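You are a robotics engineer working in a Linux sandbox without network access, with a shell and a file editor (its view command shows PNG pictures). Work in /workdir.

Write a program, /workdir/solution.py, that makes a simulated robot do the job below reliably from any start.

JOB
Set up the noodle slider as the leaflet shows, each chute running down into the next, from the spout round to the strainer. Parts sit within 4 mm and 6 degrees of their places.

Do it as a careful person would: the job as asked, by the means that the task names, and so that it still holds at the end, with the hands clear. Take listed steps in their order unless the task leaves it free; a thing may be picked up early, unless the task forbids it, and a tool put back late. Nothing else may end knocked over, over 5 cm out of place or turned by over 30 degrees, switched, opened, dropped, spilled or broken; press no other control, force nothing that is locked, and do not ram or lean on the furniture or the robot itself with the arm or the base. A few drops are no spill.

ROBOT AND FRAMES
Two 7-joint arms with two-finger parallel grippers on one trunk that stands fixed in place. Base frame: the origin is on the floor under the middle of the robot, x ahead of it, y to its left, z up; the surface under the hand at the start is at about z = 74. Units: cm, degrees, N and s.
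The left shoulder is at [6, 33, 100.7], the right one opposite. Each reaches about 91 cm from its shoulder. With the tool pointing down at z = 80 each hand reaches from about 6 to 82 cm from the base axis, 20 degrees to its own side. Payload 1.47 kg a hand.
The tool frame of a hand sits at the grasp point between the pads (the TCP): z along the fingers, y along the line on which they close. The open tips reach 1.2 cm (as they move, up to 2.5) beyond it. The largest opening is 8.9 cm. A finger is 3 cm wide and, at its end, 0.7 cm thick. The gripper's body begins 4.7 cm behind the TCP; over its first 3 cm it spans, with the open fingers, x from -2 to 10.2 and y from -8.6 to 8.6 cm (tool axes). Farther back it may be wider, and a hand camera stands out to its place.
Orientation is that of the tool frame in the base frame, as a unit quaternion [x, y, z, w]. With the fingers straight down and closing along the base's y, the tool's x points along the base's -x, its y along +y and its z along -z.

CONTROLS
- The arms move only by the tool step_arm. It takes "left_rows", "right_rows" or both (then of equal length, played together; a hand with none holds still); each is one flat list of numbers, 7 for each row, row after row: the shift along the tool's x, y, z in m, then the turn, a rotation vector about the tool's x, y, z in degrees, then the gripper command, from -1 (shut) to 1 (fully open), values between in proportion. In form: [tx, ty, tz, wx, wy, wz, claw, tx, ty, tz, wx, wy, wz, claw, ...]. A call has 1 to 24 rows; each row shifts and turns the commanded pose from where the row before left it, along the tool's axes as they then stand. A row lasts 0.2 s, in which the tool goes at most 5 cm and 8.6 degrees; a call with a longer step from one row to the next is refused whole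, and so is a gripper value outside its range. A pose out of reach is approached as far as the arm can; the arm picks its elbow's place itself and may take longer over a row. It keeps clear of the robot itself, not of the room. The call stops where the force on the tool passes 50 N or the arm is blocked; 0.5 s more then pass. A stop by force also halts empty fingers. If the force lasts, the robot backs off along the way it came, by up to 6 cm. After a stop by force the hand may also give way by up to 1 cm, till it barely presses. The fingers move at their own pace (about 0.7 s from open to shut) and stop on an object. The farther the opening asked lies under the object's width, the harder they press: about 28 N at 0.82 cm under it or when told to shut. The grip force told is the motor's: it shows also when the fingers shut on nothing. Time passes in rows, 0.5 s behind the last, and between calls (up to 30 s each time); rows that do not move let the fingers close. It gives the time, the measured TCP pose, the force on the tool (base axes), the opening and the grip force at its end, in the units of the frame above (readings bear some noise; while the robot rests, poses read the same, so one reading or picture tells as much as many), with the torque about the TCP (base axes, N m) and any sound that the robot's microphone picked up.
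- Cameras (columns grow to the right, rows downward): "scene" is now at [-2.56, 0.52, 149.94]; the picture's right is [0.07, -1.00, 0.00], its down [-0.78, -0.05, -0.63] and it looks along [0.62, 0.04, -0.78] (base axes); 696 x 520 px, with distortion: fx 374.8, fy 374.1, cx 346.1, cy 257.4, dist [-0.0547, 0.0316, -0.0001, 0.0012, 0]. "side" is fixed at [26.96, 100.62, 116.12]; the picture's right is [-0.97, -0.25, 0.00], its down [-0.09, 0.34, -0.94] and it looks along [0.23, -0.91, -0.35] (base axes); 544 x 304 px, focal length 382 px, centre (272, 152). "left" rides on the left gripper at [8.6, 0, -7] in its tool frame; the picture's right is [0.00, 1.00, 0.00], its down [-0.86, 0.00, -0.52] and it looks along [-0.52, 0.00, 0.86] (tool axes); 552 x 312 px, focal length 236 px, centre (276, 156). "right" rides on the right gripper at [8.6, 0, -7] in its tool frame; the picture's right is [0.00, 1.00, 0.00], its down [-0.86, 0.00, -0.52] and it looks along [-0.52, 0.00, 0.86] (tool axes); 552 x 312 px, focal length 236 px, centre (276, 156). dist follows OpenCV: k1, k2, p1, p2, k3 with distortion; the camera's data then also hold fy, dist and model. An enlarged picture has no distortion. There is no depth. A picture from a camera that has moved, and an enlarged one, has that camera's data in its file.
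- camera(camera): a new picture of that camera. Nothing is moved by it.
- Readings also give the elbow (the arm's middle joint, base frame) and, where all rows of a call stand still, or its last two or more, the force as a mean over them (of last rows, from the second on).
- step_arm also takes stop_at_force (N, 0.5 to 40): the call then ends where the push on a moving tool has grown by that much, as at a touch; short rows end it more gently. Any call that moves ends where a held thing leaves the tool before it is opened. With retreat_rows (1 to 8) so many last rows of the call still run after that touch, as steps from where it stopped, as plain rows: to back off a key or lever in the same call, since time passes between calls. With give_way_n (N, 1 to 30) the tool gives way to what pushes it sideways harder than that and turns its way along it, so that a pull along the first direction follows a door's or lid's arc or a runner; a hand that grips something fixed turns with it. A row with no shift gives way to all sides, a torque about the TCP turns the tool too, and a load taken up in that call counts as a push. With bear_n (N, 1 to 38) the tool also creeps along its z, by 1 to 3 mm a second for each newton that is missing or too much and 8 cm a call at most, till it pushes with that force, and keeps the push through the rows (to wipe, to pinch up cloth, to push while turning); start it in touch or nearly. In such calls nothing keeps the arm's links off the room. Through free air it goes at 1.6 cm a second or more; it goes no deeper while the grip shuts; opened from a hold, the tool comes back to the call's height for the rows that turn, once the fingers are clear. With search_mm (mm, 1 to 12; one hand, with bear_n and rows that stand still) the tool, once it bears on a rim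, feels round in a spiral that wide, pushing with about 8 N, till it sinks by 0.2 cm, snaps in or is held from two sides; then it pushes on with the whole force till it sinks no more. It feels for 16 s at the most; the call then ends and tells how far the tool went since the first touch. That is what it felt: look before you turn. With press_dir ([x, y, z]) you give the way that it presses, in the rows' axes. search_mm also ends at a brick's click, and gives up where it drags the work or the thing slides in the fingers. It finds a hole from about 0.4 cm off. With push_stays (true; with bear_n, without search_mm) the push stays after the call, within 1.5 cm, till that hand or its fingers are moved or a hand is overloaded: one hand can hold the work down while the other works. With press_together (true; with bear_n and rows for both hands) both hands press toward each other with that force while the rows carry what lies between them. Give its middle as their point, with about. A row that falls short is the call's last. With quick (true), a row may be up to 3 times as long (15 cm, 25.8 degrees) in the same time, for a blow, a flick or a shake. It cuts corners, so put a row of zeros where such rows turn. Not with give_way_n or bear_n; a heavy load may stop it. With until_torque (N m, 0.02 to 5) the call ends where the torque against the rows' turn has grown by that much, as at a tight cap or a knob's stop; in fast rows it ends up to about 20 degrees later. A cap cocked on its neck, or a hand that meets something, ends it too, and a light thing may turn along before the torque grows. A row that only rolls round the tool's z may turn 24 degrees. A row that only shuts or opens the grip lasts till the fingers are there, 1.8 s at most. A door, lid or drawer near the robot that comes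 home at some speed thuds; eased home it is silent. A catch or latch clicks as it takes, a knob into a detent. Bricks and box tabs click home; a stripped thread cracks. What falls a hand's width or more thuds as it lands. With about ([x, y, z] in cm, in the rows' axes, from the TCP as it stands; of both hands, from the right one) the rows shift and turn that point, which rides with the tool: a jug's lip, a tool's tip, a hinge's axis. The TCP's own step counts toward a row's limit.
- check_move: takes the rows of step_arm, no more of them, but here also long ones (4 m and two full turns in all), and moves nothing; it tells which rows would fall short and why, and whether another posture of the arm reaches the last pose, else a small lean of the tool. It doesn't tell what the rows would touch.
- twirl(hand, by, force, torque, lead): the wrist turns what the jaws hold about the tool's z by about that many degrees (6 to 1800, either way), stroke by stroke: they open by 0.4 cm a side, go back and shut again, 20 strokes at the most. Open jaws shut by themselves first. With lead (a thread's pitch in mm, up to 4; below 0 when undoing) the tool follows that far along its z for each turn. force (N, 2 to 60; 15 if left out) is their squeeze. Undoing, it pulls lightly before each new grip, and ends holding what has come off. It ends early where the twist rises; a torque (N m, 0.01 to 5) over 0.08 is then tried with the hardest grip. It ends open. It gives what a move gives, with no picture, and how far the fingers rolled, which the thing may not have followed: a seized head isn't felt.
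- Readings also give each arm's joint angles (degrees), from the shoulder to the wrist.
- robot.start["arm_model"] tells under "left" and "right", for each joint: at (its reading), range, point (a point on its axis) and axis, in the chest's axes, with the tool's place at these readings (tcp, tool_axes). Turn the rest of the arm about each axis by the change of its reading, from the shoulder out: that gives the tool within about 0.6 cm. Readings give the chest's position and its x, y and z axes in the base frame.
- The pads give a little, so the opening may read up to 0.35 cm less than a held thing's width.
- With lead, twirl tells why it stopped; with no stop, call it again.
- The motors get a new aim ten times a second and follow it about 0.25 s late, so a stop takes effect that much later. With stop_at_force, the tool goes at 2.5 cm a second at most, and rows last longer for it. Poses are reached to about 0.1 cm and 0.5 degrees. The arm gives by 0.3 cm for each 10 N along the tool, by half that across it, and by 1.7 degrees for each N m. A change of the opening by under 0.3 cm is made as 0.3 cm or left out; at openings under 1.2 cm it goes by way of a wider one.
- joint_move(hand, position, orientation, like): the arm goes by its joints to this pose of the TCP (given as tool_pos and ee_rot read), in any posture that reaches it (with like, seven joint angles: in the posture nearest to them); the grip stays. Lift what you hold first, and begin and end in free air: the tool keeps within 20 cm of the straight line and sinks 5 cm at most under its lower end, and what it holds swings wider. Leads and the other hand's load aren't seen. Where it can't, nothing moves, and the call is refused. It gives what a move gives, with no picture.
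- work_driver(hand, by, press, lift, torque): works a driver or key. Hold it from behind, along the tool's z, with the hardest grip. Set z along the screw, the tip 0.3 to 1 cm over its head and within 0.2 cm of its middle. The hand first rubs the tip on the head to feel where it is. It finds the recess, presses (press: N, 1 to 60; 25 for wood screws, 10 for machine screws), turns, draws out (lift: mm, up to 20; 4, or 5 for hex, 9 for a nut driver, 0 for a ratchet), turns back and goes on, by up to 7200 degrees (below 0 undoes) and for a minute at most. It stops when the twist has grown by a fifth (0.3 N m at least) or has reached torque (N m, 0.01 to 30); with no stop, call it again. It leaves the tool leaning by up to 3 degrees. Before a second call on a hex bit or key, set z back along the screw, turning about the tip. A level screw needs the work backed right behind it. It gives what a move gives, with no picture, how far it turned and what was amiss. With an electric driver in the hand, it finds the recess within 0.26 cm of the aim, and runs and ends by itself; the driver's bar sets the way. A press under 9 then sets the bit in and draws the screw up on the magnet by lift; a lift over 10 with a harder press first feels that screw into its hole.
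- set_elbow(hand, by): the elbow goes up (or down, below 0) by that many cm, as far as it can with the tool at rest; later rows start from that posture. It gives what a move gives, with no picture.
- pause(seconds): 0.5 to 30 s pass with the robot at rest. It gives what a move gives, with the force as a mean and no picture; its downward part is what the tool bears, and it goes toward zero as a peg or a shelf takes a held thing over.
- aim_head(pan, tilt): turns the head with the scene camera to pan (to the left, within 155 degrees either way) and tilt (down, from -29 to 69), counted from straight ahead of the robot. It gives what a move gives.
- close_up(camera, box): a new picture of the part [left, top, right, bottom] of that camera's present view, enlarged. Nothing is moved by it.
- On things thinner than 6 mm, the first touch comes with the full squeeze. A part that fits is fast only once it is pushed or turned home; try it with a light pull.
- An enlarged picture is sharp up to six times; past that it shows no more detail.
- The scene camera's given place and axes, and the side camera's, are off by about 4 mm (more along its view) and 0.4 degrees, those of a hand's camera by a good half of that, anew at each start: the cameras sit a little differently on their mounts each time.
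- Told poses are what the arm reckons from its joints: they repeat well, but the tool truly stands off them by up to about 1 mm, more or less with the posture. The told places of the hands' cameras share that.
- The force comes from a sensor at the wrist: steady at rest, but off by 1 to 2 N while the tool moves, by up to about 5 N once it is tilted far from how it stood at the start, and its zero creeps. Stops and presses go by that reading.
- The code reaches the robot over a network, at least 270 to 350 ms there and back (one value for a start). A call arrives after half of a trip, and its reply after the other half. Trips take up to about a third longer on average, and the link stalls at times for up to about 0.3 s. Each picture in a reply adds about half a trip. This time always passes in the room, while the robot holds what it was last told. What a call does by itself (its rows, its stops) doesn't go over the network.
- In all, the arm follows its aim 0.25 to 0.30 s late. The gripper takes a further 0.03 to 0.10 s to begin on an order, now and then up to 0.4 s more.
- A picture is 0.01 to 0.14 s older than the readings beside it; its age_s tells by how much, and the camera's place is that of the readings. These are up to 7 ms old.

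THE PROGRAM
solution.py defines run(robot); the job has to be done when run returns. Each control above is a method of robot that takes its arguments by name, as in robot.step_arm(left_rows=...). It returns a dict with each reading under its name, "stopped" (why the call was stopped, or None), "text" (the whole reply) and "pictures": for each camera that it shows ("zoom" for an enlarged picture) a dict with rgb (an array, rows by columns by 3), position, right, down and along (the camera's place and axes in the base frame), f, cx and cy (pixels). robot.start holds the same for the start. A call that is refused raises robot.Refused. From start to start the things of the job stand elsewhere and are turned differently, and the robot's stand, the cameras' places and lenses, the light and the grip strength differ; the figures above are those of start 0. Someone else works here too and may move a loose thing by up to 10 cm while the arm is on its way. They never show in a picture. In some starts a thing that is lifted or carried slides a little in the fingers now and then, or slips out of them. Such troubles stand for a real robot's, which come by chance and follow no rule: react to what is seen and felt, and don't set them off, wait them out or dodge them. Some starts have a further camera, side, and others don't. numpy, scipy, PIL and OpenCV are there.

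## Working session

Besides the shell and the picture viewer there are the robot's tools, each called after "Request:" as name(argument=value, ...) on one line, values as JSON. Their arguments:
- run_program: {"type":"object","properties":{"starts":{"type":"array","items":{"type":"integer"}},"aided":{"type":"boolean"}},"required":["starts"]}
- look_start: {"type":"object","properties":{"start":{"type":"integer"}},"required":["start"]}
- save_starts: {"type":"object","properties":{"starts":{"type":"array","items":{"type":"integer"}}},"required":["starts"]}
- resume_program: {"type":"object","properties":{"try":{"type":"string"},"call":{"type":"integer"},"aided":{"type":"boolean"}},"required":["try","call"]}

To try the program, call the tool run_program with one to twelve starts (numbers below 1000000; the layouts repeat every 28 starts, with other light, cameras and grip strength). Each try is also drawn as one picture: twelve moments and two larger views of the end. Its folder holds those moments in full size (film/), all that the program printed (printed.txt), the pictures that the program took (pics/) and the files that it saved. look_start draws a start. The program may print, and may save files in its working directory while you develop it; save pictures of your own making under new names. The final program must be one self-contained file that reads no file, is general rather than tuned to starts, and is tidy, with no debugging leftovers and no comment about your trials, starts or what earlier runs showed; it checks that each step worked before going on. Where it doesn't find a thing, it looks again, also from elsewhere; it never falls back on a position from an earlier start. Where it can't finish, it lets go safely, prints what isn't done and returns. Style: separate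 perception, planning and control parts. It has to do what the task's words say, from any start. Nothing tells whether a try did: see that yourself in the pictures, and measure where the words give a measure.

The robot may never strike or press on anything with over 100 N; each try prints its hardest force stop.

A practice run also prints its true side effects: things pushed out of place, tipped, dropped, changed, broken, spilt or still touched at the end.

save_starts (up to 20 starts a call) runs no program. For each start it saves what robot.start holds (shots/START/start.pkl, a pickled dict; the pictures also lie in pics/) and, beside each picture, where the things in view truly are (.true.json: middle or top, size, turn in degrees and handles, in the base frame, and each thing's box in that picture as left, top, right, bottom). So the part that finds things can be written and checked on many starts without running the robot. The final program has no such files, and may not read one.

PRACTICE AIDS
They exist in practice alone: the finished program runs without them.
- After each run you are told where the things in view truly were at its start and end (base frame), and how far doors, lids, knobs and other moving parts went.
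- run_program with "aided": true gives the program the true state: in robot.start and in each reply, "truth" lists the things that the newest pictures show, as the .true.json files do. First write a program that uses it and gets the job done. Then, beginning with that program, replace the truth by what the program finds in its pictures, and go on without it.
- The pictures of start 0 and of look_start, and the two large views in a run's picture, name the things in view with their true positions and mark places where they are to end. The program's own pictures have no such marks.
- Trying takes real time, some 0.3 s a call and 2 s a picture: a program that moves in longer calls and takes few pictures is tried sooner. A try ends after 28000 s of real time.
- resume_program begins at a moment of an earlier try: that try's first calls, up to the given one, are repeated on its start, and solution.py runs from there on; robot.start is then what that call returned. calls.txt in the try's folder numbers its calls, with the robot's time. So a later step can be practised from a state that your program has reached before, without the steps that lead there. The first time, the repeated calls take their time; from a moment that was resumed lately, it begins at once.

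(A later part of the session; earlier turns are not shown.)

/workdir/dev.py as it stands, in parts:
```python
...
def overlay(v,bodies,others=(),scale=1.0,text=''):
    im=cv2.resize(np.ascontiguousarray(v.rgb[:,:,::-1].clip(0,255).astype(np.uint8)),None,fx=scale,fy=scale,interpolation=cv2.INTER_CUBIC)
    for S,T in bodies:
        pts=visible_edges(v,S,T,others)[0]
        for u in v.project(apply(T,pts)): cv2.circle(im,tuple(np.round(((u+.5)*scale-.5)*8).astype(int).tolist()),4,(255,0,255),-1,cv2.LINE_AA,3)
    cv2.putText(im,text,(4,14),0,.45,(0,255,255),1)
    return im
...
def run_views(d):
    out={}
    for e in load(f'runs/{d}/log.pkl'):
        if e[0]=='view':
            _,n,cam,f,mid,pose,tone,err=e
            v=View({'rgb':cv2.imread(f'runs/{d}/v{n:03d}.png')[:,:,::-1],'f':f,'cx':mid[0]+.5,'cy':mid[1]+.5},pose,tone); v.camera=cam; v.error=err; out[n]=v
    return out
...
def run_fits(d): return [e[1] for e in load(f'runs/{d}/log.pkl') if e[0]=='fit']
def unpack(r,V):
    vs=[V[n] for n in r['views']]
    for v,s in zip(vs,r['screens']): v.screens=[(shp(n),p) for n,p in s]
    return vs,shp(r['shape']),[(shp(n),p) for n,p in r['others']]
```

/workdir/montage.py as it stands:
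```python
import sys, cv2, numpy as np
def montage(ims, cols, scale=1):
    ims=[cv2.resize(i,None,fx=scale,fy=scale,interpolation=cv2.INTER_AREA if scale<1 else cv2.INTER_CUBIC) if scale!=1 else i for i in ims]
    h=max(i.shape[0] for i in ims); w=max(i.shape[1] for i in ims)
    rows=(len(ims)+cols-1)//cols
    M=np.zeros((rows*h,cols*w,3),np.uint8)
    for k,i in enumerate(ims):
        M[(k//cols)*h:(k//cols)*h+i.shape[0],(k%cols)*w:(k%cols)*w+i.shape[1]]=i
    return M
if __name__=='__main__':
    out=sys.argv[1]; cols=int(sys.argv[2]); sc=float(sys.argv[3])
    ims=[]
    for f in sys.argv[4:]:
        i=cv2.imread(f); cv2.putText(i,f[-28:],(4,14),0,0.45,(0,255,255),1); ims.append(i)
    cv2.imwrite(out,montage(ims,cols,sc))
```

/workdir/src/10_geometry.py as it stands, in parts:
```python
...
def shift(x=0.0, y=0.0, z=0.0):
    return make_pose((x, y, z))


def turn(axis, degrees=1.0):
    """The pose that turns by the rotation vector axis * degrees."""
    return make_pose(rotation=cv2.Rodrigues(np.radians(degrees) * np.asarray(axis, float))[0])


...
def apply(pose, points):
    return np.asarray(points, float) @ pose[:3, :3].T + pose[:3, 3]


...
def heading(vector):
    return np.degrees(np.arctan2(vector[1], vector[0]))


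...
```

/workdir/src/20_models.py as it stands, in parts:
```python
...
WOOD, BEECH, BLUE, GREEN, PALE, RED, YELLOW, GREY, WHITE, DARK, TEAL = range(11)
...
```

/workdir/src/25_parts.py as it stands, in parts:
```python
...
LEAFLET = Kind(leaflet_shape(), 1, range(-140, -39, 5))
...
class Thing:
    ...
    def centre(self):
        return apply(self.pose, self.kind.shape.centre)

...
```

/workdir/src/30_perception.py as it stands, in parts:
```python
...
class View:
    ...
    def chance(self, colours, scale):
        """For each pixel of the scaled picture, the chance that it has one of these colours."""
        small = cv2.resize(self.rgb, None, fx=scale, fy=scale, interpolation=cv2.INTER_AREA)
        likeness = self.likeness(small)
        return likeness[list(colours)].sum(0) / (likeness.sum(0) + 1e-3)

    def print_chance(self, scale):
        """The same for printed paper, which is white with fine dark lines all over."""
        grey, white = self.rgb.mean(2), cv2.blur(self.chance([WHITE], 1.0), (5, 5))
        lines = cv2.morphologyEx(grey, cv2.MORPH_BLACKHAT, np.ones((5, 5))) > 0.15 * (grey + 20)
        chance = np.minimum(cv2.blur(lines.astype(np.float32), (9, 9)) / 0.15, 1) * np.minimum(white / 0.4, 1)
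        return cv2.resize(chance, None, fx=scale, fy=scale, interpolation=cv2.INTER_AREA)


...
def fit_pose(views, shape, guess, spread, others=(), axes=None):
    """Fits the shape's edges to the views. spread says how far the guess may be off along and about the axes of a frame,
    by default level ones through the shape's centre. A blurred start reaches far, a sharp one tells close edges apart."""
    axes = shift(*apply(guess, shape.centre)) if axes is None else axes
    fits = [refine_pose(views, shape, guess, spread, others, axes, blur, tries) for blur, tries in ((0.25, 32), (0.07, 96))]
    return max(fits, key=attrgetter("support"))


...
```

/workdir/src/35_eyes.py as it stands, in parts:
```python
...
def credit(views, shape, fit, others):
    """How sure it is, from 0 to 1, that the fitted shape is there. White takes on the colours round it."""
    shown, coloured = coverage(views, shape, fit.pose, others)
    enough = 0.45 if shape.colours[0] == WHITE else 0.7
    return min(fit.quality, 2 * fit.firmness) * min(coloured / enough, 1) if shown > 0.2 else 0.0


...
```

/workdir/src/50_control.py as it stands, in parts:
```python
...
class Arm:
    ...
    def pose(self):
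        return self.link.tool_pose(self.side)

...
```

Request:
run_program(starts=[57,59,60,61,62,63,64,65,66,67,68,69])

```text
start 57: the program ran to its end; ended at 1405 s after 721 calls; force stops 0; side effects: none; picture: runs/039_start57/film.png
truly, at the start (base frame, cm): shortest pillar middle [70.6, 27.0, 76.8], turned 72.0 degrees; noodle chute middle [26.0, -36.0, 76.4], turned 91.0 degrees; short pillar middle [54.0, 27.0, 79.7], turned -93.0 degrees; noodle chute middle [36.5, -41.3, 76.4], turned -93.0 degrees; tall pillar middle [53.0, 10.9, 82.0], turned -93.0 degrees; noodle chute middle [49.9, -41.4, 76.4], turned -83.0 degrees; tallest pillar middle [53.7, 21.7, 84.2], turned -93.0 degrees; noodle chute middle [66.5, -36.1, 76.4], turned 105.0 degrees; water pump middle [49.3, 42.0, 76.0], turned 174.0 degrees; noodle strainer middle [43.4, 19.3, 75.6], turned -64.0 degrees; dipping cup middle [28.8, -8.1, 76.8], turned 40.0 degrees; riser pipe middle [54.3, 32.4, 85.0], turned -93.0 degrees; water spout middle [34.9, 22.3, 76.1], turned 106.0 degrees; pillar holder middle [53.7, 21.7, 75.0], turned -93.0 degrees; slider base middle [45.3, -10.0, 76.6], turned -90.0 degrees; slider leaflet middle [71.4, -0.1, 87.3], turned -92.0 degrees
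truly, at the end (base frame, cm): shortest pillar middle [39.1, -15.6, 77.5], turned 0.0 degrees; noodle chute middle [47.6, -21.1, 85.9], turned -180.0 degrees; short pillar middle [47.6, -21.1, 79.7], turned -180.0 degrees; noodle chute middle [53.1, -12.6, 90.4], turned -90.0 degrees; tall pillar middle [53.1, -12.6, 82.0], turned -90.0 degrees; noodle chute middle [44.6, -7.1, 94.9], turned 0.0 degrees; tallest pillar middle [44.6, -7.1, 84.2], turned -90.0 degrees; noodle chute middle [39.1, -15.6, 81.4], turned 90.0 degrees; water pump middle [39.1, 0.5, 78.0], turned -180.0 degrees; noodle strainer middle [39.0, -7.0, 77.6], turned -62.0 degrees; dipping cup middle [51.1, 0.5, 78.8], turned 42.0 degrees; riser pipe middle [39.2, 0.1, 89.0], turned -90.0 degrees; water spout middle [39.2, -4.0, 99.8], turned -90.0 degrees
The noodle slider is set up.
real 2822 cpu 117

start 59: the program ran to its end; ended at 1248 s after 681 calls; force stops 0; side effects: none; picture: runs/039_start59/film.png
truly, at the start (base frame, cm): shortest pillar middle [27.1, 18.4, 76.8], turned -3.0 degrees; noodle chute middle [28.2, -12.1, 76.4], turned 108.0 degrees; short pillar middle [57.5, 34.3, 79.7], turned -102.0 degrees; noodle chute middle [38.1, -31.2, 76.4], turned -99.0 degrees; tall pillar middle [54.0, 18.4, 82.0], turned -102.0 degrees; noodle chute middle [54.1, -30.6, 76.4], turned 69.0 degrees; tallest pillar middle [56.4, 29.0, 84.2], turned -102.0 degrees; noodle chute middle [60.4, -2.7, 76.4], turned -88.0 degrees; water pump middle [44.2, 30.9, 76.0], turned 113.0 degrees; noodle strainer middle [26.5, 10.8, 75.6], turned -152.0 degrees; dipping cup middle [34.4, 32.0, 76.8], turned 171.0 degrees; riser pipe middle [58.7, 39.5, 85.0], turned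 -102.0 degrees; water spout middle [39.2, 45.0, 76.1], turned -25.0 degrees; slider base middle [45.3, -5.0, 76.6], turned -90.0 degrees; pillar holder middle [56.4, 29.0, 75.0], turned -102.0 degrees; slider leaflet middle [78.8, -0.5, 87.3], turned -91.0 degrees
truly, at the end (base frame, cm): shortest pillar middle [39.0, -10.6, 77.5], turned 1.0 degrees; noodle chute middle [39.0, -10.6, 81.4], turned 91.0 degrees; short pillar middle [47.5, -16.1, 79.7], turned -180.0 degrees; noodle chute middle [47.5, -16.1, 85.9], turned -179.0 degrees; tall pillar middle [53.0, -7.5, 82.0], turned -89.0 degrees; noodle chute middle [44.4, -2.1, 94.9], turned 0.0 degrees; tallest pillar middle [44.5, -2.1, 84.2], turned -90.0 degrees; noodle chute middle [53.0, -7.5, 90.4], turned -90.0 degrees; water pump middle [39.0, 5.5, 78.0], turned 90.0 degrees; noodle strainer middle [39.0, -2.0, 77.6], turned -148.0 degrees; dipping cup middle [50.9, 5.5, 78.8], turned 175.0 degrees; riser pipe middle [39.0, 5.1, 89.0], turned -90.0 degrees; water spout middle [39.0, 0.9, 99.8], turned -90.0 degrees
The noodle slider is set up.
real 2509 cpu 111

start 60: the program ran to its end; ended at 1523 s after 795 calls; force stops 0; side effects: none; picture: runs/039_start60/film.png
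truly, at the start (base frame, cm): shortest pillar middle [61.9, 16.0, 76.8], turned 48.0 degrees; noodle chute middle [34.1, -16.6, 76.4], turned 18.0 degrees; short pillar middle [58.5, 42.7, 79.7], turned -91.0 degrees; noodle chute middle [39.1, -30.5, 76.4], turned -101.0 degrees; tall pillar middle [58.1, 26.5, 82.0], turned -91.0 degrees; noodle chute middle [46.5, -24.0, 76.4], turned 88.0 degrees; tallest pillar middle [58.4, 37.3, 84.2], turned -91.0 degrees; noodle chute middle [58.5, -23.2, 76.4], turned -118.0 degrees; water pump middle [43.0, 30.5, 76.0], turned -150.0 degrees; noodle strainer middle [32.6, 52.7, 75.6], turned -179.0 degrees; dipping cup middle [48.3, 46.6, 76.8], turned -20.0 degrees; riser pipe middle [58.7, 48.1, 85.0], turned -91.0 degrees; water spout middle [25.3, 22.3, 76.1], turned -96.0 degrees; slider base middle [45.3, 5.0, 76.6], turned -90.0 degrees; slider leaflet middle [77.2, 8.4, 87.3], turned -93.0 degrees; pillar holder middle [58.4, 37.3, 75.0], turned -91.0 degrees
truly, at the end (base frame, cm): shortest pillar middle [38.9, -0.7, 77.5], turned 0.0 degrees; noodle chute middle [39.0, -0.7, 81.4], turned 90.0 degrees; short pillar middle [47.5, -6.1, 79.7], turned -89.0 degrees; noodle chute middle [52.9, 2.5, 90.4], turned -90.0 degrees; tall pillar middle [52.9, 2.5, 82.0], turned -90.0 degrees; noodle chute middle [44.3, 7.9, 94.9], turned 0.0 degrees; tallest pillar middle [44.3, 7.9, 84.2], turned -90.0 degrees; noodle chute middle [47.5, -6.1, 85.9], turned -180.0 degrees; water pump middle [38.8, 15.4, 78.0], turned -179.0 degrees; noodle strainer middle [38.8, 8.0, 77.6], turned 174.0 degrees; dipping cup middle [50.7, 15.6, 78.8], turned -19.0 degrees; riser pipe middle [38.9, 15.0, 89.0], turned -89.0 degrees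; water spout middle [39.0, 10.9, 99.8], turned -89.0 degrees
At the shortest pillar: the seat for the shortest pillar isn't where it should be.
At the spout: the spout slipped out of the fingers.
The noodle slider is set up.
real 3124 cpu 137

start 61: the program ran to its end; ended at 1271 s after 672 calls; force stops 0; side effects: none; picture: runs/039_start61/film.png
truly, at the start (base frame, cm): shortest pillar middle [47.8, 30.5, 76.8], turned 24.0 degrees; noodle chute middle [36.7, -30.5, 76.4], turned 90.0 degrees; short pillar middle [64.6, 39.2, 79.7], turned -82.0 degrees; noodle chute middle [43.6, -26.7, 76.4], turned -93.0 degrees; tall pillar middle [66.8, 23.1, 82.0], turned -82.0 degrees; noodle chute middle [51.2, -26.1, 76.4], turned 89.0 degrees; tallest pillar middle [65.4, 33.8, 84.2], turned -82.0 degrees; noodle chute middle [62.2, -32.0, 76.4], turned -107.0 degrees; water pump middle [30.2, 8.5, 76.0], turned 35.0 degrees; noodle strainer middle [48.6, 22.4, 75.6], turned -14.0 degrees; dipping cup middle [48.5, 39.5, 76.8], turned -81.0 degrees; riser pipe middle [63.9, 44.5, 85.0], turned -82.0 degrees; water spout middle [33.5, 36.6, 76.1], turned -172.0 degrees; slider base middle [50.3, 0.0, 76.6], turned -90.0 degrees; pillar holder middle [65.4, 33.8, 75.0], turned -82.0 degrees; slider leaflet middle [81.5, -3.1, 87.3], turned -92.0 degrees
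truly, at the end (base frame, cm): shortest pillar middle [44.0, -5.6, 77.5], turned 1.0 degrees; noodle chute middle [49.5, 3.0, 94.9], turned 1.0 degrees; short pillar middle [52.5, -11.0, 79.7], turned -179.0 degrees; noodle chute middle [58.0, -2.5, 90.4], turned -90.0 degrees; tall pillar middle [58.0, -2.5, 82.0], turned -90.0 degrees; noodle chute middle [52.5, -11.0, 85.9], turned -179.0 degrees; tallest pillar middle [49.5, 3.0, 84.2], turned -90.0 degrees; noodle chute middle [44.0, -5.6, 81.4], turned 90.0 degrees; water pump middle [44.0, 10.6, 78.0], turned 0.0 degrees; noodle strainer middle [43.9, 3.1, 77.6], turned -14.0 degrees; dipping cup middle [56.0, 10.6, 78.8], turned -87.0 degrees; riser pipe middle [44.0, 10.2, 89.0], turned -90.0 degrees; water spout middle [44.1, 6.0, 99.8], turned -90.0 degrees
The noodle slider is set up.
real 2588 cpu 110

start 62: the program ran to its end; ended at 1760 s after 684 calls; force stops 0; side effects: none; picture: runs/039_start62/film.png
truly, at the start (base frame, cm): shortest pillar middle [36.0, 47.0, 76.8], turned -120.0 degrees; noodle chute middle [29.1, -35.4, 76.4], turned -77.0 degrees; short pillar middle [57.2, 40.6, 79.7], turned -88.0 degrees; noodle chute middle [49.1, -27.5, 76.4], turned -129.0 degrees; tall pillar middle [57.7, 24.4, 82.0], turned -88.0 degrees; noodle chute middle [62.2, -4.2, 76.4], turned -92.0 degrees; tallest pillar middle [57.4, 35.2, 84.2], turned -88.0 degrees; noodle chute middle [60.2, -29.9, 76.4], turned -96.0 degrees; water pump middle [60.9, 10.6, 76.0], turned -4.0 degrees; noodle strainer middle [28.8, 32.0, 75.6], turned 79.0 degrees; dipping cup middle [29.7, 20.7, 76.8], turned -74.0 degrees; riser pipe middle [57.1, 46.0, 85.0], turned -88.0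 degrees; water spout middle [27.5, 3.0, 76.1], turned 34.0 degrees; pillar holder middle [57.4, 35.2, 75.0], turned -88.0 degrees; slider base middle [45.3, 0.0, 76.6], turned -90.0 degrees
truly, at the end (base frame, cm): shortest pillar middle [36.0, 47.0, 76.8], turned -120.0 degrees; noodle chute middle [29.1, -35.4, 76.4], turned -77.0 degrees; short pillar middle [57.2, 40.6, 79.7], turned -88.0 degrees; noodle chute middle [49.1, -27.5, 76.4], turned -129.0 degrees; tall pillar middle [57.7, 24.4, 82.0], turned -88.0 degrees; noodle chute middle [62.2, -4.2, 76.4], turned -92.0 degrees; tallest pillar middle [57.4, 35.2, 84.2], turned -88.0 degrees; noodle chute middle [60.2, -29.9, 76.4], turned -96.0 degrees; water pump middle [60.9, 10.6, 76.0], turned -4.0 degrees; noodle strainer middle [28.8, 32.0, 75.6], turned 79.0 degrees; dipping cup middle [44.0, 28.0, 76.8], turned -69.0 degrees; riser pipe middle [57.1, 46.0, 85.0], turned -88.0 degrees; water spout middle [27.5, 3.0, 76.1], turned 34.0 degrees
At the dipping cup: the left hand can't take over the dipping cup.
At the dipping cup: the right hand can't take over the dipping cup.
At the dipping cup: the right hand can't take over the dipping cup.
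At the dipping cup: the right hand can't take over the dipping cup.
At the dipping cup: the right hand can't take over the dipping cup.
At the dipping cup: the right hand can't take over the dipping cup.
At the dipping cup: the right hand can't take over the dipping cup.
At the dipping cup: the right hand can't take over the dipping cup.
Not done: dipping cup, strainer, pump, shortest pillar, tallest pillar, tall pillar, short pillar, chute on the shortest pillar, chute on the short pillar, chute on the tall pillar, chute on the tallest pillar, riser pipe, spout.
real 2662 cpu 307

start 63: the program ran to its end; ended at 1670 s after 918 calls; force stops 0; side effects: none; picture: runs/039_start63/film.png
truly, at the start (base frame, cm): shortest pillar middle [70.4, 44.8, 76.8], turned 82.0 degrees; noodle chute middle [27.8, -33.5, 76.4], turned 85.0 degrees; short pillar middle [52.8, 39.8, 79.7], turned -90.0 degrees; noodle chute middle [40.3, -32.7, 76.4], turned -103.0 degrees; tall pillar middle [52.8, 23.6, 82.0], turned -90.0 degrees; noodle chute middle [52.0, -25.2, 76.4], turned -96.0 degrees; tallest pillar middle [52.8, 34.4, 84.2], turned -90.0 degrees; noodle chute middle [56.6, -40.9, 76.4], turned 6.0 degrees; water pump middle [33.6, 22.4, 76.0], turned -10.0 degrees; noodle strainer middle [69.0, 24.2, 75.6], turned -80.0 degrees; dipping cup middle [42.8, 41.7, 76.8], turned -72.0 degrees; riser pipe middle [52.8, 45.2, 85.0], turned -90.0 degrees; water spout middle [27.7, 15.0, 76.1], turned 171.0 degrees; slider base middle [45.3, 0.0, 76.6], turned -90.0 degrees; pillar holder middle [52.8, 34.4, 75.0], turned -90.0 degrees; slider leaflet middle [74.3, -7.5, 87.3], turned -108.0 degrees
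truly, at the end (base frame, cm): shortest pillar middle [39.0, -5.6, 77.5], turned 90.0 degrees; noodle chute middle [38.9, -5.6, 81.4], turned 90.0 degrees; short pillar middle [47.5, -11.0, 79.7], turned -90.0 degrees; noodle chute middle [53.0, -2.5, 90.4], turned -90.0 degrees; tall pillar middle [52.9, -2.5, 82.0], turned -90.0 degrees; noodle chute middle [47.5, -11.0, 85.9], turned -180.0 degrees; tallest pillar middle [44.4, 2.9, 84.2], turned -90.0 degrees; noodle chute middle [44.4, 2.9, 94.9], turned 0.0 degrees; water pump middle [38.8, 10.5, 78.0], turned 0.0 degrees; noodle strainer middle [38.9, 3.0, 77.6], turned -79.0 degrees; dipping cup middle [50.9, 10.6, 78.8], turned -71.0 degrees; riser pipe middle [38.8, 10.1, 89.0], turned -90.0 degrees; water spout middle [38.8, 5.9, 99.8], turned -90.0 degrees
The noodle slider is set up.
real 3504 cpu 127

start 64: the program ran to its end; ended at 2822 s after 1387 calls; force stops 0; side effects: none; picture: runs/039_start64/film.png
truly, at the start (base frame, cm): shortest pillar middle [66.5, -8.2, 76.8], turned -163.0 degrees; noodle chute middle [33.5, -14.1, 76.4], turned -75.0 degrees; short pillar middle [50.6, 42.7, 79.7], turned -99.0 degrees; noodle chute middle [42.4, -29.4, 76.4], turned -90.0 degrees; tall pillar middle [48.2, 26.7, 82.0], turned -99.0 degrees; noodle chute middle [51.1, -24.8, 76.4], turned 75.0 degrees; tallest pillar middle [49.8, 37.4, 84.2], turned -99.0 degrees; noodle chute middle [64.1, -20.4, 76.4], turned -116.0 degrees; water pump middle [66.8, 13.2, 76.0], turned -64.0 degrees; noodle strainer middle [64.8, 56.8, 75.6], turned -132.0 degrees; dipping cup middle [38.1, 39.4, 76.8], turned -22.0 degrees; riser pipe middle [51.5, 48.1, 85.0], turned -99.0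 degrees; water spout middle [34.5, 22.5, 76.1], turned 103.0 degrees; pillar holder middle [49.8, 37.4, 75.0], turned -99.0 degrees; slider base middle [50.3, 5.0, 76.6], turned -90.0 degrees
truly, at the end (base frame, cm): shortest pillar middle [43.9, -0.6, 77.5], turned 0.0 degrees; noodle chute middle [43.9, -0.6, 81.4], turned 91.0 degrees; short pillar middle [52.4, -6.1, 79.7], turned -89.0 degrees; noodle chute middle [49.3, 7.9, 94.9], turned 1.0 degrees; tall pillar middle [57.9, 2.4, 82.0], turned -89.0 degrees; noodle chute middle [57.9, 2.4, 90.4], turned -89.0 degrees; tallest pillar middle [49.4, 7.9, 84.2], turned -180.0 degrees; noodle chute middle [52.4, -6.1, 85.9], turned -177.0 degrees; water pump middle [43.8, 15.4, 78.0], turned -90.0 degrees; noodle strainer middle [43.9, 7.9, 77.6], turned -133.0 degrees; dipping cup middle [55.8, 15.5, 78.8], turned -26.0 degrees; riser pipe middle [43.7, 15.0, 89.0], turned -90.0 degrees; water spout middle [43.6, 10.8, 99.8], turned -90.0 degrees; pillar holder middle [49.9, 37.4, 75.0], turned -99.0 degrees
At the shortest pillar: the shortest pillar slipped out of the fingers.
At the shortest pillar: the shortest pillar slipped out of the fingers.
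At the chute on the shortest pillar: the chute slipped out of the fingers.
At the chute on the short pillar: the chute is no longer between the fingers.
At the chute on the short pillar: the chute isn't where it should be.
At the chute on the tallest pillar: the chute doesn't go in.
At the spout: the spout slipped out of the fingers.
The noodle slider is set up.
real 5074 cpu 311

start 65: the program ran to its end; ended at 1280 s after 675 calls; force stops 0; side effects: none; picture: runs/039_start65/film.png
truly, at the start (base frame, cm): shortest pillar middle [59.2, 18.7, 76.8], turned 160.0 degrees; noodle chute middle [36.5, -27.9, 76.4], turned 84.0 degrees; short pillar middle [62.1, 40.8, 79.7], turned -87.0 degrees; noodle chute middle [46.9, -25.6, 76.4], turned -100.0 degrees; tall pillar middle [63.0, 24.6, 82.0], turned -87.0 degrees; noodle chute middle [55.2, -30.9, 76.4], turned 93.0 degrees; tallest pillar middle [62.4, 35.4, 84.2], turned -87.0 degrees; noodle chute middle [70.6, -31.7, 76.4], turned 71.0 degrees; water pump middle [36.1, -0.4, 76.0], turned 16.0 degrees; noodle strainer middle [41.3, 42.6, 75.6], turned -132.0 degrees; dipping cup middle [43.7, 26.6, 76.8], turned -172.0 degrees; riser pipe middle [61.9, 46.2, 85.0], turned -87.0 degrees; water spout middle [38.6, 12.6, 76.1], turned -89.0 degrees; slider base middle [55.3, 0.0, 76.6], turned -90.0 degrees; pillar holder middle [62.4, 35.4, 75.0], turned -87.0 degrees
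truly, at the end (base frame, cm): shortest pillar middle [49.0, -5.5, 77.5], turned -180.0 degrees; noodle chute middle [49.0, -5.5, 81.4], turned 90.0 degrees; short pillar middle [57.5, -11.0, 79.7], turned -180.0 degrees; noodle chute middle [63.1, -2.5, 90.4], turned -90.0 degrees; tall pillar middle [63.1, -2.5, 82.0], turned -90.0 degrees; noodle chute middle [57.5, -11.1, 85.9], turned -180.0 degrees; tallest pillar middle [54.5, 3.0, 84.2], turned -90.0 degrees; noodle chute middle [54.5, 3.0, 94.9], turned 0.0 degrees; water pump middle [49.1, 10.5, 78.0], turned 0.0 degrees; noodle strainer middle [49.1, 3.1, 77.6], turned -131.0 degrees; dipping cup middle [61.1, 10.6, 78.8], turned -167.0 degrees; riser pipe middle [49.1, 10.1, 89.0], turned -90.0 degrees; water spout middle [49.1, 6.0, 99.8], turned -90.0 degrees
The noodle slider is set up.
real 2518 cpu 111

start 66: the program ran to its end; ended at 1293 s after 698 calls; force stops 0; side effects: none; picture: runs/039_start66/film.png
truly, at the start (base frame, cm): shortest pillar middle [26.5, 25.5, 76.8], turned -56.0 degrees; noodle chute middle [24.6, -37.7, 76.4], turned 86.0 degrees; short pillar middle [55.4, 30.8, 79.7], turned -93.0 degrees; noodle chute middle [32.3, -35.5, 76.4], turned -94.0 degrees; tall pillar middle [54.6, 14.6, 82.0], turned -93.0 degrees; noodle chute middle [49.6, -34.4, 76.4], turned 95.0 degrees; tallest pillar middle [55.1, 25.4, 84.2], turned -93.0 degrees; noodle chute middle [56.2, -30.0, 76.4], turned 88.0 degrees; water pump middle [73.3, 20.9, 76.0], turned 81.0 degrees; noodle strainer middle [28.1, 11.2, 75.6], turned -91.0 degrees; dipping cup middle [45.7, 49.9, 76.8], turned -105.0 degrees; riser pipe middle [55.7, 36.2, 85.0], turned -93.0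 degrees; water spout middle [39.3, 23.1, 76.1], turned -65.0 degrees; slider base middle [45.3, -5.0, 76.6], turned -90.0 degrees; pillar holder middle [55.1, 25.4, 75.0], turned -93.0 degrees; slider leaflet middle [78.6, -8.8, 87.3], turned -91.0 degrees
truly, at the end (base frame, cm): shortest pillar middle [39.0, -10.5, 77.5], turned -90.0 degrees; noodle chute middle [39.0, -10.5, 81.4], turned 90.0 degrees; short pillar middle [47.5, -16.0, 79.7], turned 180.0 degrees; noodle chute middle [47.5, -16.0, 85.9], turned 179.0 degrees; tall pillar middle [53.0, -7.5, 82.0], turned -90.0 degrees; noodle chute middle [44.5, -2.0, 94.9], turned 0.0 degrees; tallest pillar middle [44.5, -2.0, 84.2], turned -90.0 degrees; noodle chute middle [53.0, -7.5, 90.4], turned -90.0 degrees; water pump middle [38.9, 5.6, 78.0], turned 90.0 degrees; noodle strainer middle [39.0, -1.9, 77.6], turned -91.0 degrees; dipping cup middle [50.9, 5.6, 78.8], turned -107.0 degrees; riser pipe middle [38.9, 5.2, 89.0], turned -90.0 degrees; water spout middle [38.9, 1.0, 99.8], turned -90.0 degrees
The noodle slider is set up.
real 2556 cpu 116

start 67: the program ran to its end; ended at 1495 s after 775 calls; force stops 0; side effects: none; picture: runs/039_start67/film.png
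truly, at the start (base frame, cm): shortest pillar middle [53.0, 21.0, 76.8], turned 84.0 degrees; noodle chute middle [39.2, -41.3, 76.4], turned -68.0 degrees; short pillar middle [69.5, 29.7, 79.7], turned -89.0 degrees; noodle chute middle [48.7, -43.4, 76.4], turned -84.0 degrees; tall pillar middle [69.7, 13.5, 82.0], turned -89.0 degrees; noodle chute middle [57.6, -36.3, 76.4], turned 97.0 degrees; tallest pillar middle [69.6, 24.3, 84.2], turned -89.0 degrees; noodle chute middle [68.9, -40.8, 76.4], turned 89.0 degrees; water pump middle [58.9, 33.5, 76.0], turned -41.0 degrees; noodle strainer middle [70.9, 2.5, 75.6], turned -3.0 degrees; dipping cup middle [40.9, 24.7, 76.8], turned 105.0 degrees; riser pipe middle [69.4, 35.1, 85.0], turned -89.0 degrees; water spout middle [48.9, 15.1, 76.1], turned -3.0 degrees; slider base middle [55.3, -10.0, 76.6], turned -90.0 degrees
truly, at the end (base frame, cm): shortest pillar middle [49.0, -15.6, 77.5], turned 90.0 degrees; noodle chute middle [63.0, -12.5, 90.4], turned -90.0 degrees; short pillar middle [57.5, -21.1, 79.7], turned -90.0 degrees; noodle chute middle [54.5, -7.1, 94.9], turned 0.0 degrees; tall pillar middle [63.0, -12.5, 82.0], turned -90.0 degrees; noodle chute middle [57.5, -21.1, 85.9], turned -180.0 degrees; tallest pillar middle [54.5, -7.1, 84.2], turned -90.0 degrees; noodle chute middle [49.0, -15.6, 81.4], turned 90.0 degrees; water pump middle [48.9, 0.4, 78.0], turned 0.0 degrees; noodle strainer middle [49.0, -7.0, 77.6], turned 12.0 degrees; dipping cup middle [61.0, 0.5, 78.8], turned 100.0 degrees; riser pipe middle [48.9, 0.0, 89.0], turned -90.0 degrees; water spout middle [48.9, -4.1, 99.8], turned -90.0 degrees
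At the short pillar: the short pillar slipped out of the fingers.
The noodle slider is set up.
real 3028 cpu 146

start 68: the program ran to its end; ended at 1334 s after 736 calls; force stops 0; side effects: none; picture: runs/039_start68/film.png
truly, at the start (base frame, cm): shortest pillar middle [41.8, 33.8, 76.8], turned -140.0 degrees; noodle chute middle [37.4, -15.5, 76.4], turned -77.0 degrees; short pillar middle [61.1, 25.8, 79.7], turned -97.0 degrees; noodle chute middle [39.4, -46.4, 76.4], turned -67.0 degrees; tall pillar middle [59.2, 9.7, 82.0], turned -97.0 degrees; noodle chute middle [56.0, -41.3, 76.4], turned -70.0 degrees; tallest pillar middle [60.5, 20.4, 84.2], turned -97.0 degrees; noodle chute middle [68.6, -36.0, 76.4], turned -93.0 degrees; water pump middle [35.4, 0.5, 76.0], turned 154.0 degrees; noodle strainer middle [49.5, 11.4, 75.6], turned 77.0 degrees; dipping cup middle [71.6, 26.8, 76.8], turned -167.0 degrees; riser pipe middle [61.7, 31.1, 85.0], turned -97.0 degrees; water spout middle [60.8, 46.8, 76.1], turned 7.0 degrees; pillar holder middle [60.5, 20.4, 75.0], turned -97.0 degrees; slider base middle [55.3, -10.0, 76.6], turned -90.0 degrees
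truly, at the end (base frame, cm): shortest pillar middle [49.0, -15.5, 77.5], turned -180.0 degrees; noodle chute middle [63.0, -12.5, 90.4], turned -90.0 degrees; short pillar middle [57.5, -21.0, 79.7], turned -180.0 degrees; noodle chute middle [49.0, -15.5, 81.4], turned 90.0 degrees; tall pillar middle [63.0, -12.5, 82.0], turned -90.0 degrees; noodle chute middle [54.5, -7.0, 94.9], turned 0.0 degrees; tallest pillar middle [54.5, -7.0, 84.2], turned -90.0 degrees; noodle chute middle [57.5, -21.0, 85.9], turned -180.0 degrees; water pump middle [49.0, 0.5, 78.0], turned -180.0 degrees; noodle strainer middle [48.9, -6.9, 77.6], turned 80.0 degrees; dipping cup middle [61.0, 0.6, 78.8], turned -174.0 degrees; riser pipe middle [49.0, 0.1, 89.0], turned -90.0 degrees; water spout middle [49.0, -4.0, 99.8], turned -90.0 degrees
At the strainer: the strainer is no longer between the fingers.
The noodle slider is set up.
real 2766 cpu 120

start 69: the program ran to its end; ended at 1332 s after 723 calls; force stops 0; side effects: none; picture: runs/039_start69/film.png
truly, at the start (base frame, cm): shortest pillar middle [46.4, 11.8, 76.8], turned 51.0 degrees; noodle chute middle [38.2, -32.5, 76.4], turned -76.0 degrees; short pillar middle [67.5, 27.1, 79.7], turned -102.0 degrees; noodle chute middle [47.7, -35.6, 76.4], turned -76.0 degrees; tall pillar middle [64.3, 11.2, 82.0], turned -102.0 degrees; noodle chute middle [56.8, -41.0, 76.4], turned 88.0 degrees; tallest pillar middle [66.4, 21.8, 84.2], turned -102.0 degrees; noodle chute middle [64.9, -43.9, 76.4], turned -106.0 degrees; water pump middle [59.6, 40.0, 76.0], turned -38.0 degrees; noodle strainer middle [37.3, -4.3, 75.6], turned 94.0 degrees; dipping cup middle [44.3, 37.3, 76.8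], turned 135.0 degrees; riser pipe middle [68.6, 32.4, 85.0], turned -102.0 degrees; water spout middle [52.2, 16.9, 76.1], turned 112.0 degrees; slider base middle [55.3, -10.0, 76.6], turned -90.0 degrees
truly, at the end (base frame, cm): shortest pillar middle [49.0, -15.6, 77.5], turned 0.0 degrees; noodle chute middle [57.6, -21.0, 85.9], turned -179.0 degrees; short pillar middle [57.5, -21.0, 79.7], turned -180.0 degrees; noodle chute middle [49.0, -15.6, 81.4], turned 90.0 degrees; tall pillar middle [63.0, -12.5, 82.0], turned -90.0 degrees; noodle chute middle [63.0, -12.5, 90.4], turned -90.0 degrees; tallest pillar middle [54.5, -7.0, 84.2], turned -90.0 degrees; noodle chute middle [54.5, -7.0, 94.9], turned 1.0 degrees; water pump middle [49.0, 0.5, 78.0], turned -90.0 degrees; noodle strainer middle [49.0, -6.9, 77.6], turned 94.0 degrees; dipping cup middle [61.0, 0.6, 78.8], turned 134.0 degrees; riser pipe middle [49.0, 0.1, 89.0], turned -90.0 degrees; water spout middle [49.1, -4.1, 99.8], turned -90.0 degrees
The noodle slider is set up.
real 2645 cpu 114
```

```bash
cd /workdir; sed -n 1,75p runs/039_start62/detail.txt | cut -c1-260
```

```text
   survey v 1 lost ['chute', 'pump'] changed [('base', 45.2, 0.3, 76.6, -90, 0), ('carton', 78.7, -54.6, 78.7, 88, 0), ('leaflet', 70.0, -1.6, 87.2, -54, 0), ('pillar ho', 57.3, 35.6, 75.0, 92, 0), ('chute', 60.1, -29.6, 76.5, -95, 0), ('chute', 48.9, -27.3, 7
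   survey v 5 lost ['chute', 'pump'] changed [('leaflet', 70.1, -1.1, 87.2, -53, 0)]
   survey v 9 lost ['chute', 'pump'] changed [('leaflet', 70.5, -1.5, 87.2, -52, 0)]
('scene', array([-0.02, -0.1 ,  0.31]), array([-0.  ,  0.17, -0.06])) ('left', array([-0.09,  0.09, -0.18]), array([0.05, 0.05, 0.03])) ('right', array([0.22, 0.06, 0.06]), array([ 0.02,  0.06, -0.01])) [45.27  0.04 74.06] -89.92303610351017
   survey v 23 lost ['chute', 'pump'] changed [('carton', 78.9, -54.8, 78.7, 88, 0), ('leaflet', 70.7, -1.1, 87.3, -48, 0), ('pillar ho', 57.3, 35.3, 75.0, 92, 0), ('chute', 60.2, -29.8, 76.5, -95, 0), ('chute', 49.1, -27.5, 76.5, -129, 0), ('chute', 29.1, -35
   survey v 27 lost ['chute', 'pump'] changed [('leaflet', 70.3, -1.0, 87.3, -49, 0)]
   survey v 31 lost ['chute', 'pump'] changed [('leaflet', 70.8, -1.3, 87.3, -47, 0)]
   traces of chute [[58.6, -3.4, 80.1], [59.9, -3.9, 78.7]]
   locate v [39, 40, 41] ('chute', 62.2, -4.1, 76.6, -92, 0)
     last fit v [39, 40, 41] q 0.82 f 0.78 s 0.47 c 0.82 d[ 0.01 -0.09 -0.44] r[-3.9 -1.3  0.5]
   traces of pump [[54.3, 9.8, 83.4], [55.0, 9.7, 82.5]]
   locate v [46, 47, 48] LOST
     last fit v [46, 47, 48] q 0.54 f 0.32 s 0.19 c 0.28 d[0.15 0.12 0.11] r[-0.6  0.3  0.5]
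   locate v [49, 50, 51] LOST
     last fit v [49, 50, 51] q 0.51 f 0.37 s 0.16 c 0.20 d[-0.15 -0.09  0.03] r[0.2 0.1 0.7]
   locate v [52, 53, 54] LOST
     last fit v [52, 53, 54] q 0.52 f 0.34 s 0.19 c 0.23 d[ 0.34 -0.13 -0.02] r[-0.2  0.   0.6]
   locate v [55, 56, 57] LOST
     last fit v [55, 56, 57] q 0.51 f 0.35 s 0.13 c 0.21 d[ 0.03 -0.18  0.09] r[-0.2 -0.4 -0.4]
   locate v [58, 59, 60] LOST
     last fit v [58, 59, 60] q 0.56 f 0.08 s 0.14 c 0.07 d[-0.2   0.04  0.08] r[0.  0.1 0. ]
   locate v [61, 62, 63] LOST
     last fit v [61, 62, 63] q 0.39 f 0.29 s 0.11 c 0.11 d[0.01 0.32 0.27] r[-0.2 -0.1  0.1]
   locate v [64, 65, 66] LOST
     last fit v [64, 65, 66] q 0.00 f 0.00 s 0.00 c 0.00 d[0. 0. 0.] r[0. 0. 0.]
   locate v [67, 68, 69] LOST
     last fit v [67, 68, 69] q 0.57 f 0.43 s 0.16 c 0.27 d[ 0.1  -0.08  0.11] r[ 0.2  0.  -0. ]
   locate v [70, 71, 72] LOST
     last fit v [70, 71, 72] q 0.00 f 0.00 s 0.00 c 0.00 d[0. 0. 0.] r[0. 0. 0.]
   locate v [73, 74, 75] LOST
     last fit v [73, 74, 75] q 0.00 f 0.00 s 0.00 c 0.00 d[0. 0. 0.] r[0. 0. 0.]
   locate v [76, 77, 78] LOST
     last fit v [76, 77, 78] q 0.00 f 0.00 s 0.00 c 0.00 d[0. 0. 0.] r[0. 0. 0.]
== dipping cup call 205 t 523.6
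   seat v [79, 80] q 0.90 f 0.86 s 0.48 c -1.00 d[ 0.06 -0.12 -0.04] r[-0.2 -0.   0.1]
   measure v [81] q 0.84 f 0.76 s 0.27 c 0.84 d[-0.06 -0.02  0.26] r[-0.2 -0.2  0.7]
   plan right cost 0.0 gap 1.80 w 5.50 slant 0 set by left J [74 28 -8 96  5 57 98] model J7 101 elbow off 1
   measure v [82] q 0.84 f 0.80 s 0.26 c 0.84 d[ 0.01  0.   -0.01] r[-0.   0.   0.3]
   opening 0.00 -> 5.36 F [0.1, 1.3, 2.7] call 220
   HANDOVER call 221
   hold v [83] q 0.74 f 0.65 s 0.20 c 0.74 d[ 0.2  -0.05 -0.06] r[ 0.2 -0.1 -0.3]
   !! call 222 the left hand can't take over the dipping cup
   PUT DOWN call 222
   hold v [84] q 0.75 f 0.62 s 0.22 c 0.75 d[-0.01  0.   -0.05] r[-0.1 -0.2 -0.6]
   set in at [40.   24.   74.06] call 224
   hold v [85] q 0.74 f 0.64 s 0.21 c 0.74 d[-0.01  0.   -0.01] r[-0.   0.  -0.6]
   hold v [86] q 0.72 f 0.63 s 0.20 c 0.72 d[-0.02  0.   -0.01] r[-0.   0.1  0. ]
   poke True 0.00 aim [0. 0.] touch [ 0.85 -0.8 ] <1.3 [-0.02  0.04 -0.05] a0.3 -0.1 -0.2 -0.3 0.4 4.4 6.5 9.8 12.1 5.8
   hold v [87] q 0.70 f 0.59 s 0.21 c 0.70 d[ 0.02 -0.03  0.01] r[-0.2 -0.1  0.2]
   opening 6.96 -> 7.0 F [-0.2, 0.2, 0.3] call 241
   left at J [64 45 -7 69  5 67 86] model J7 88 elbow off 1
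   opening 8.00 -> 7.99 F [-0.1, 0.5, 0.1] call 243
   survey v 88 lost ['pump'] changed [('leaflet', 70.3, -1.2, 87.3, -47, 0)]
   survey v 92 lost ['pump'] changed [('leaflet', 70.0, -1.0, 87.3, -49, 0)]
   survey v 96 lost ['pump'] changed [('leaflet', 70.5, -1.4, 87.3, -48, 0)]
   traces of pump [[54.6, 9.7, 83.1], [54.8, 9.9, 82.7]]
   locate v [104, 105, 106] LOST
     last fit v [104, 105, 106] q 0.59 f 0.42 s 0.18 c 0.31 d[-0.08  0.01 -0.14] r[ 0.6 -0.1  0.4]
   locate v [107, 108, 109] LOST
     last fit v [107, 108, 109] q 0.53 f 0.43 s 0.11 c 0.21 d[ 0.11  0.28 -0.18] r[-0.1  2.3  0.1]
   locate v [110, 111, 112] LOST
     last fit v [110, 111, 112] q 0.40 f 0.25 s 0.17 c 0.21 d[ 0.18  0.31 -0.18] r[ 0.5 -0.7  0. ]
   locate v [113, 114, 115] LOST
     last fit v [113, 114, 115] q 0.60 f 0.43 s 0.15 c 0.30 d[0.24 0.01 0.03] r[ 0.3 -0.2  0.2]
   locate v [116, 117, 118] LOST
     last fit v [116, 117, 118] q 0.48 f 0.35 s 0.12 c 0.21 d[-0.15 -0.33 -0.11] r[ 0.2  0.1 -0.2]
   locate v [119, 120, 121] LOST
     last fit v [119, 120, 121] q 0.00 f 0.00 s 0.00 c 0.00 d[0. 0. 0.] r[0. 0. 0.]
   locate v [122, 123, 124] LOST
     last fit v [122, 123, 124] q 0.55 f 0.30 s 0.11 c 0.15 d[0.13 0.01 0.09] r[ 0.2  0.3 -0. ]
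   locate v [125, 126, 127] LOST
     last fit v [125, 126, 127] q 0.00 f 0.00 s 0.00 c 0.00 d[0. 0. 0.] r[0. 0. 0.]
   locate v [128, 129, 130] ('pump', 58.1, 13.8, 77.3, -88, 91)
     last fit v [128, 129, 130] q 0.63 f 0.38 s 0.37 c 0.63 d[0.02 0.01 0.01] r[-0.1 -0.1  0.3]
== dipping cup call 368 t 951.4
```

View /workdir/runs/039_start62/film.png

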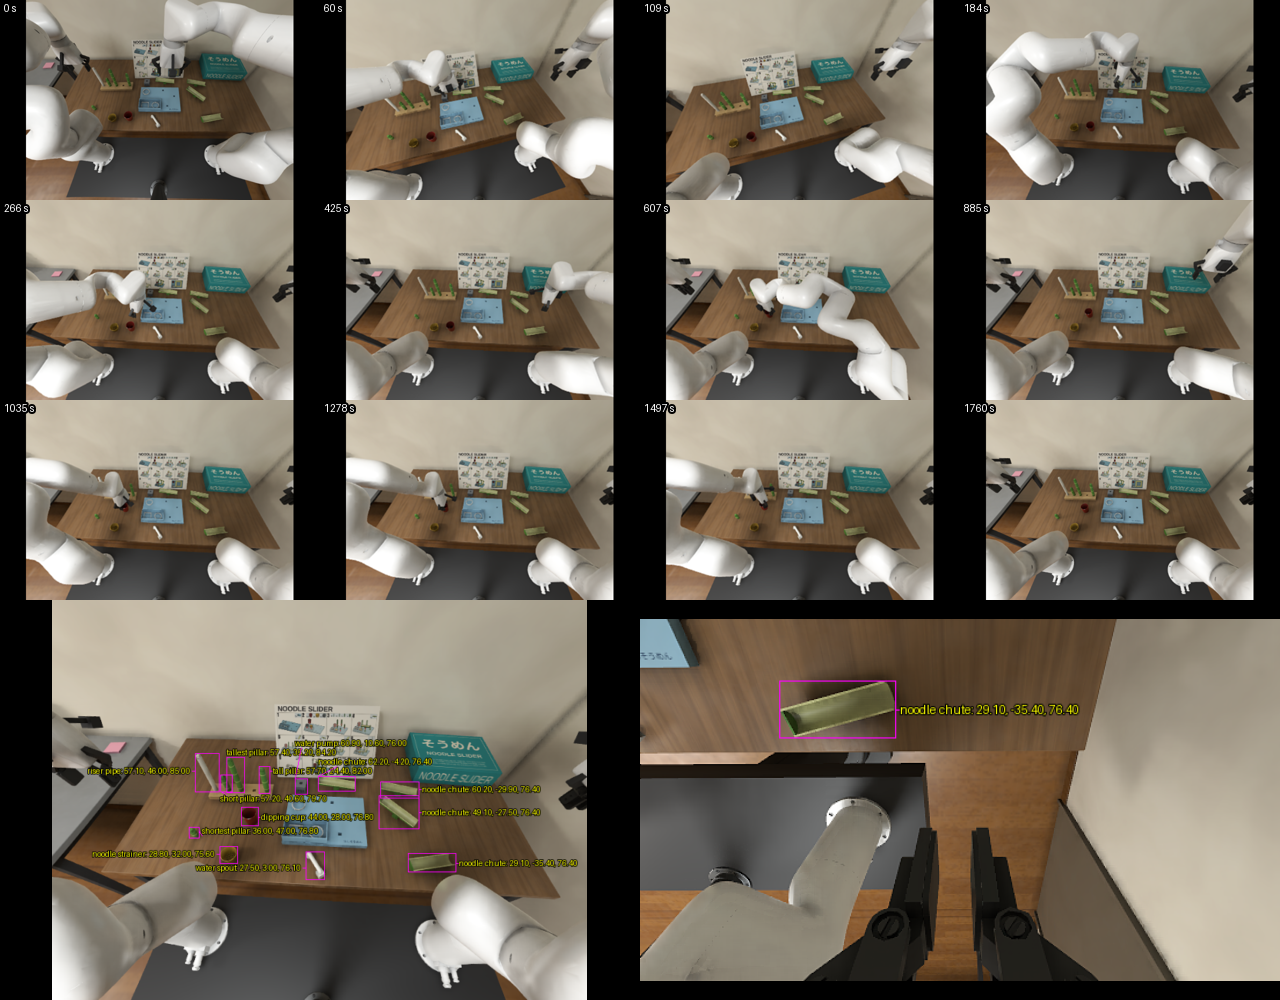

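```bash
cd /workdir && cat > tmp/lf.py <<'EOF'
from dev import *
d='039_start62'; V=run_views(d); F=run_fits(d)
rs=[r for r in F if r['shape']=='leaflet' and r['views'][0] in (1,5,23)]
for r in rs: print(r['views'],r['stage'],apply(r['guess'],LEAFLET.shape.centre),round(heading(r['guess'][:,0])),'->',apply(r['pose'],LEAFLET.shape.centre),round(heading(r['pose'][:,0])),'q%.2f f%.2f s%.2f c%.2f'%(r['quality'],r['firmness'],r['support'],r.get('credit',-1)))
v=V[1]; r=[r for r in rs if 'credit' in r][0]; vs,S,o=unpack(r,V)
T=shift(77.4,1,74)@turn(Z,-88)@shift(-S.centre[0],-S.centre[1])
f=fit_pose([v],S,T,(1,1,.1,.1,.1,3),o); print('true',apply(f.pose,S.centre),heading(f.pose[:,0]),f.quality,f.firmness,f.support,credit([v],S,f,o))
best=max([r for r in rs if r['views']==[1] and 'credit' in r],key=lambda r:r['credit'])
ims=[overlay(v,[(S,best['pose'])]),overlay(v,[(S,f.pose)])]
ims.append(cv2.cvtColor((255*v.print_chance(1.0)).astype(np.uint8),cv2.COLOR_GRAY2BGR))
ims.append(cv2.cvtColor((255*v.chance([WHITE],1.0)).astype(np.uint8),cv2.COLOR_GRAY2BGR))
cv2.imwrite('tmp/m1.png',montage(ims,2))
EOF
./py tmp/lf.py
```

```text
[1] find [70.38 -0.64 87.2 ] -65 -> [70.   -1.57 87.19] -54 q0.52 f0.47 s0.23 c0.52
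[1] find [82.52 12.91 87.2 ] -120 -> [80.69 12.75 87.19] -114 q0.41 f0.14 s0.17 c0.29
[1] find [69.72 11.61 87.2 ] -140 -> [70.28 11.42 87.19] -148 q0.45 f0.39 s0.15 c0.45
[5] review [70.   -1.57 87.19] -54 -> [70.14 -1.13 87.21] -53 q0.53 f0.45 s0.26 c0.53
[23] find [70.58 -1.65 87.27] -52 -> [70.72 -1.13 87.26] -48 q0.53 f0.44 s0.27 c0.53
[23] find [77.7  11.59 87.26] -90 -> [77.42 11.72 87.25] -88 q0.63 f0.24 s0.27 c0.48
[23] find [70.05 -0.55 87.26] -65 -> [70.09 -1.68 87.26] -54 q0.52 f0.45 s0.24 c0.52
true [77.45  1.28 87.37] -88.47869358290856 0.961942348508449 0.9296439229614266 0.5141992317985875 0.961942348508449
```

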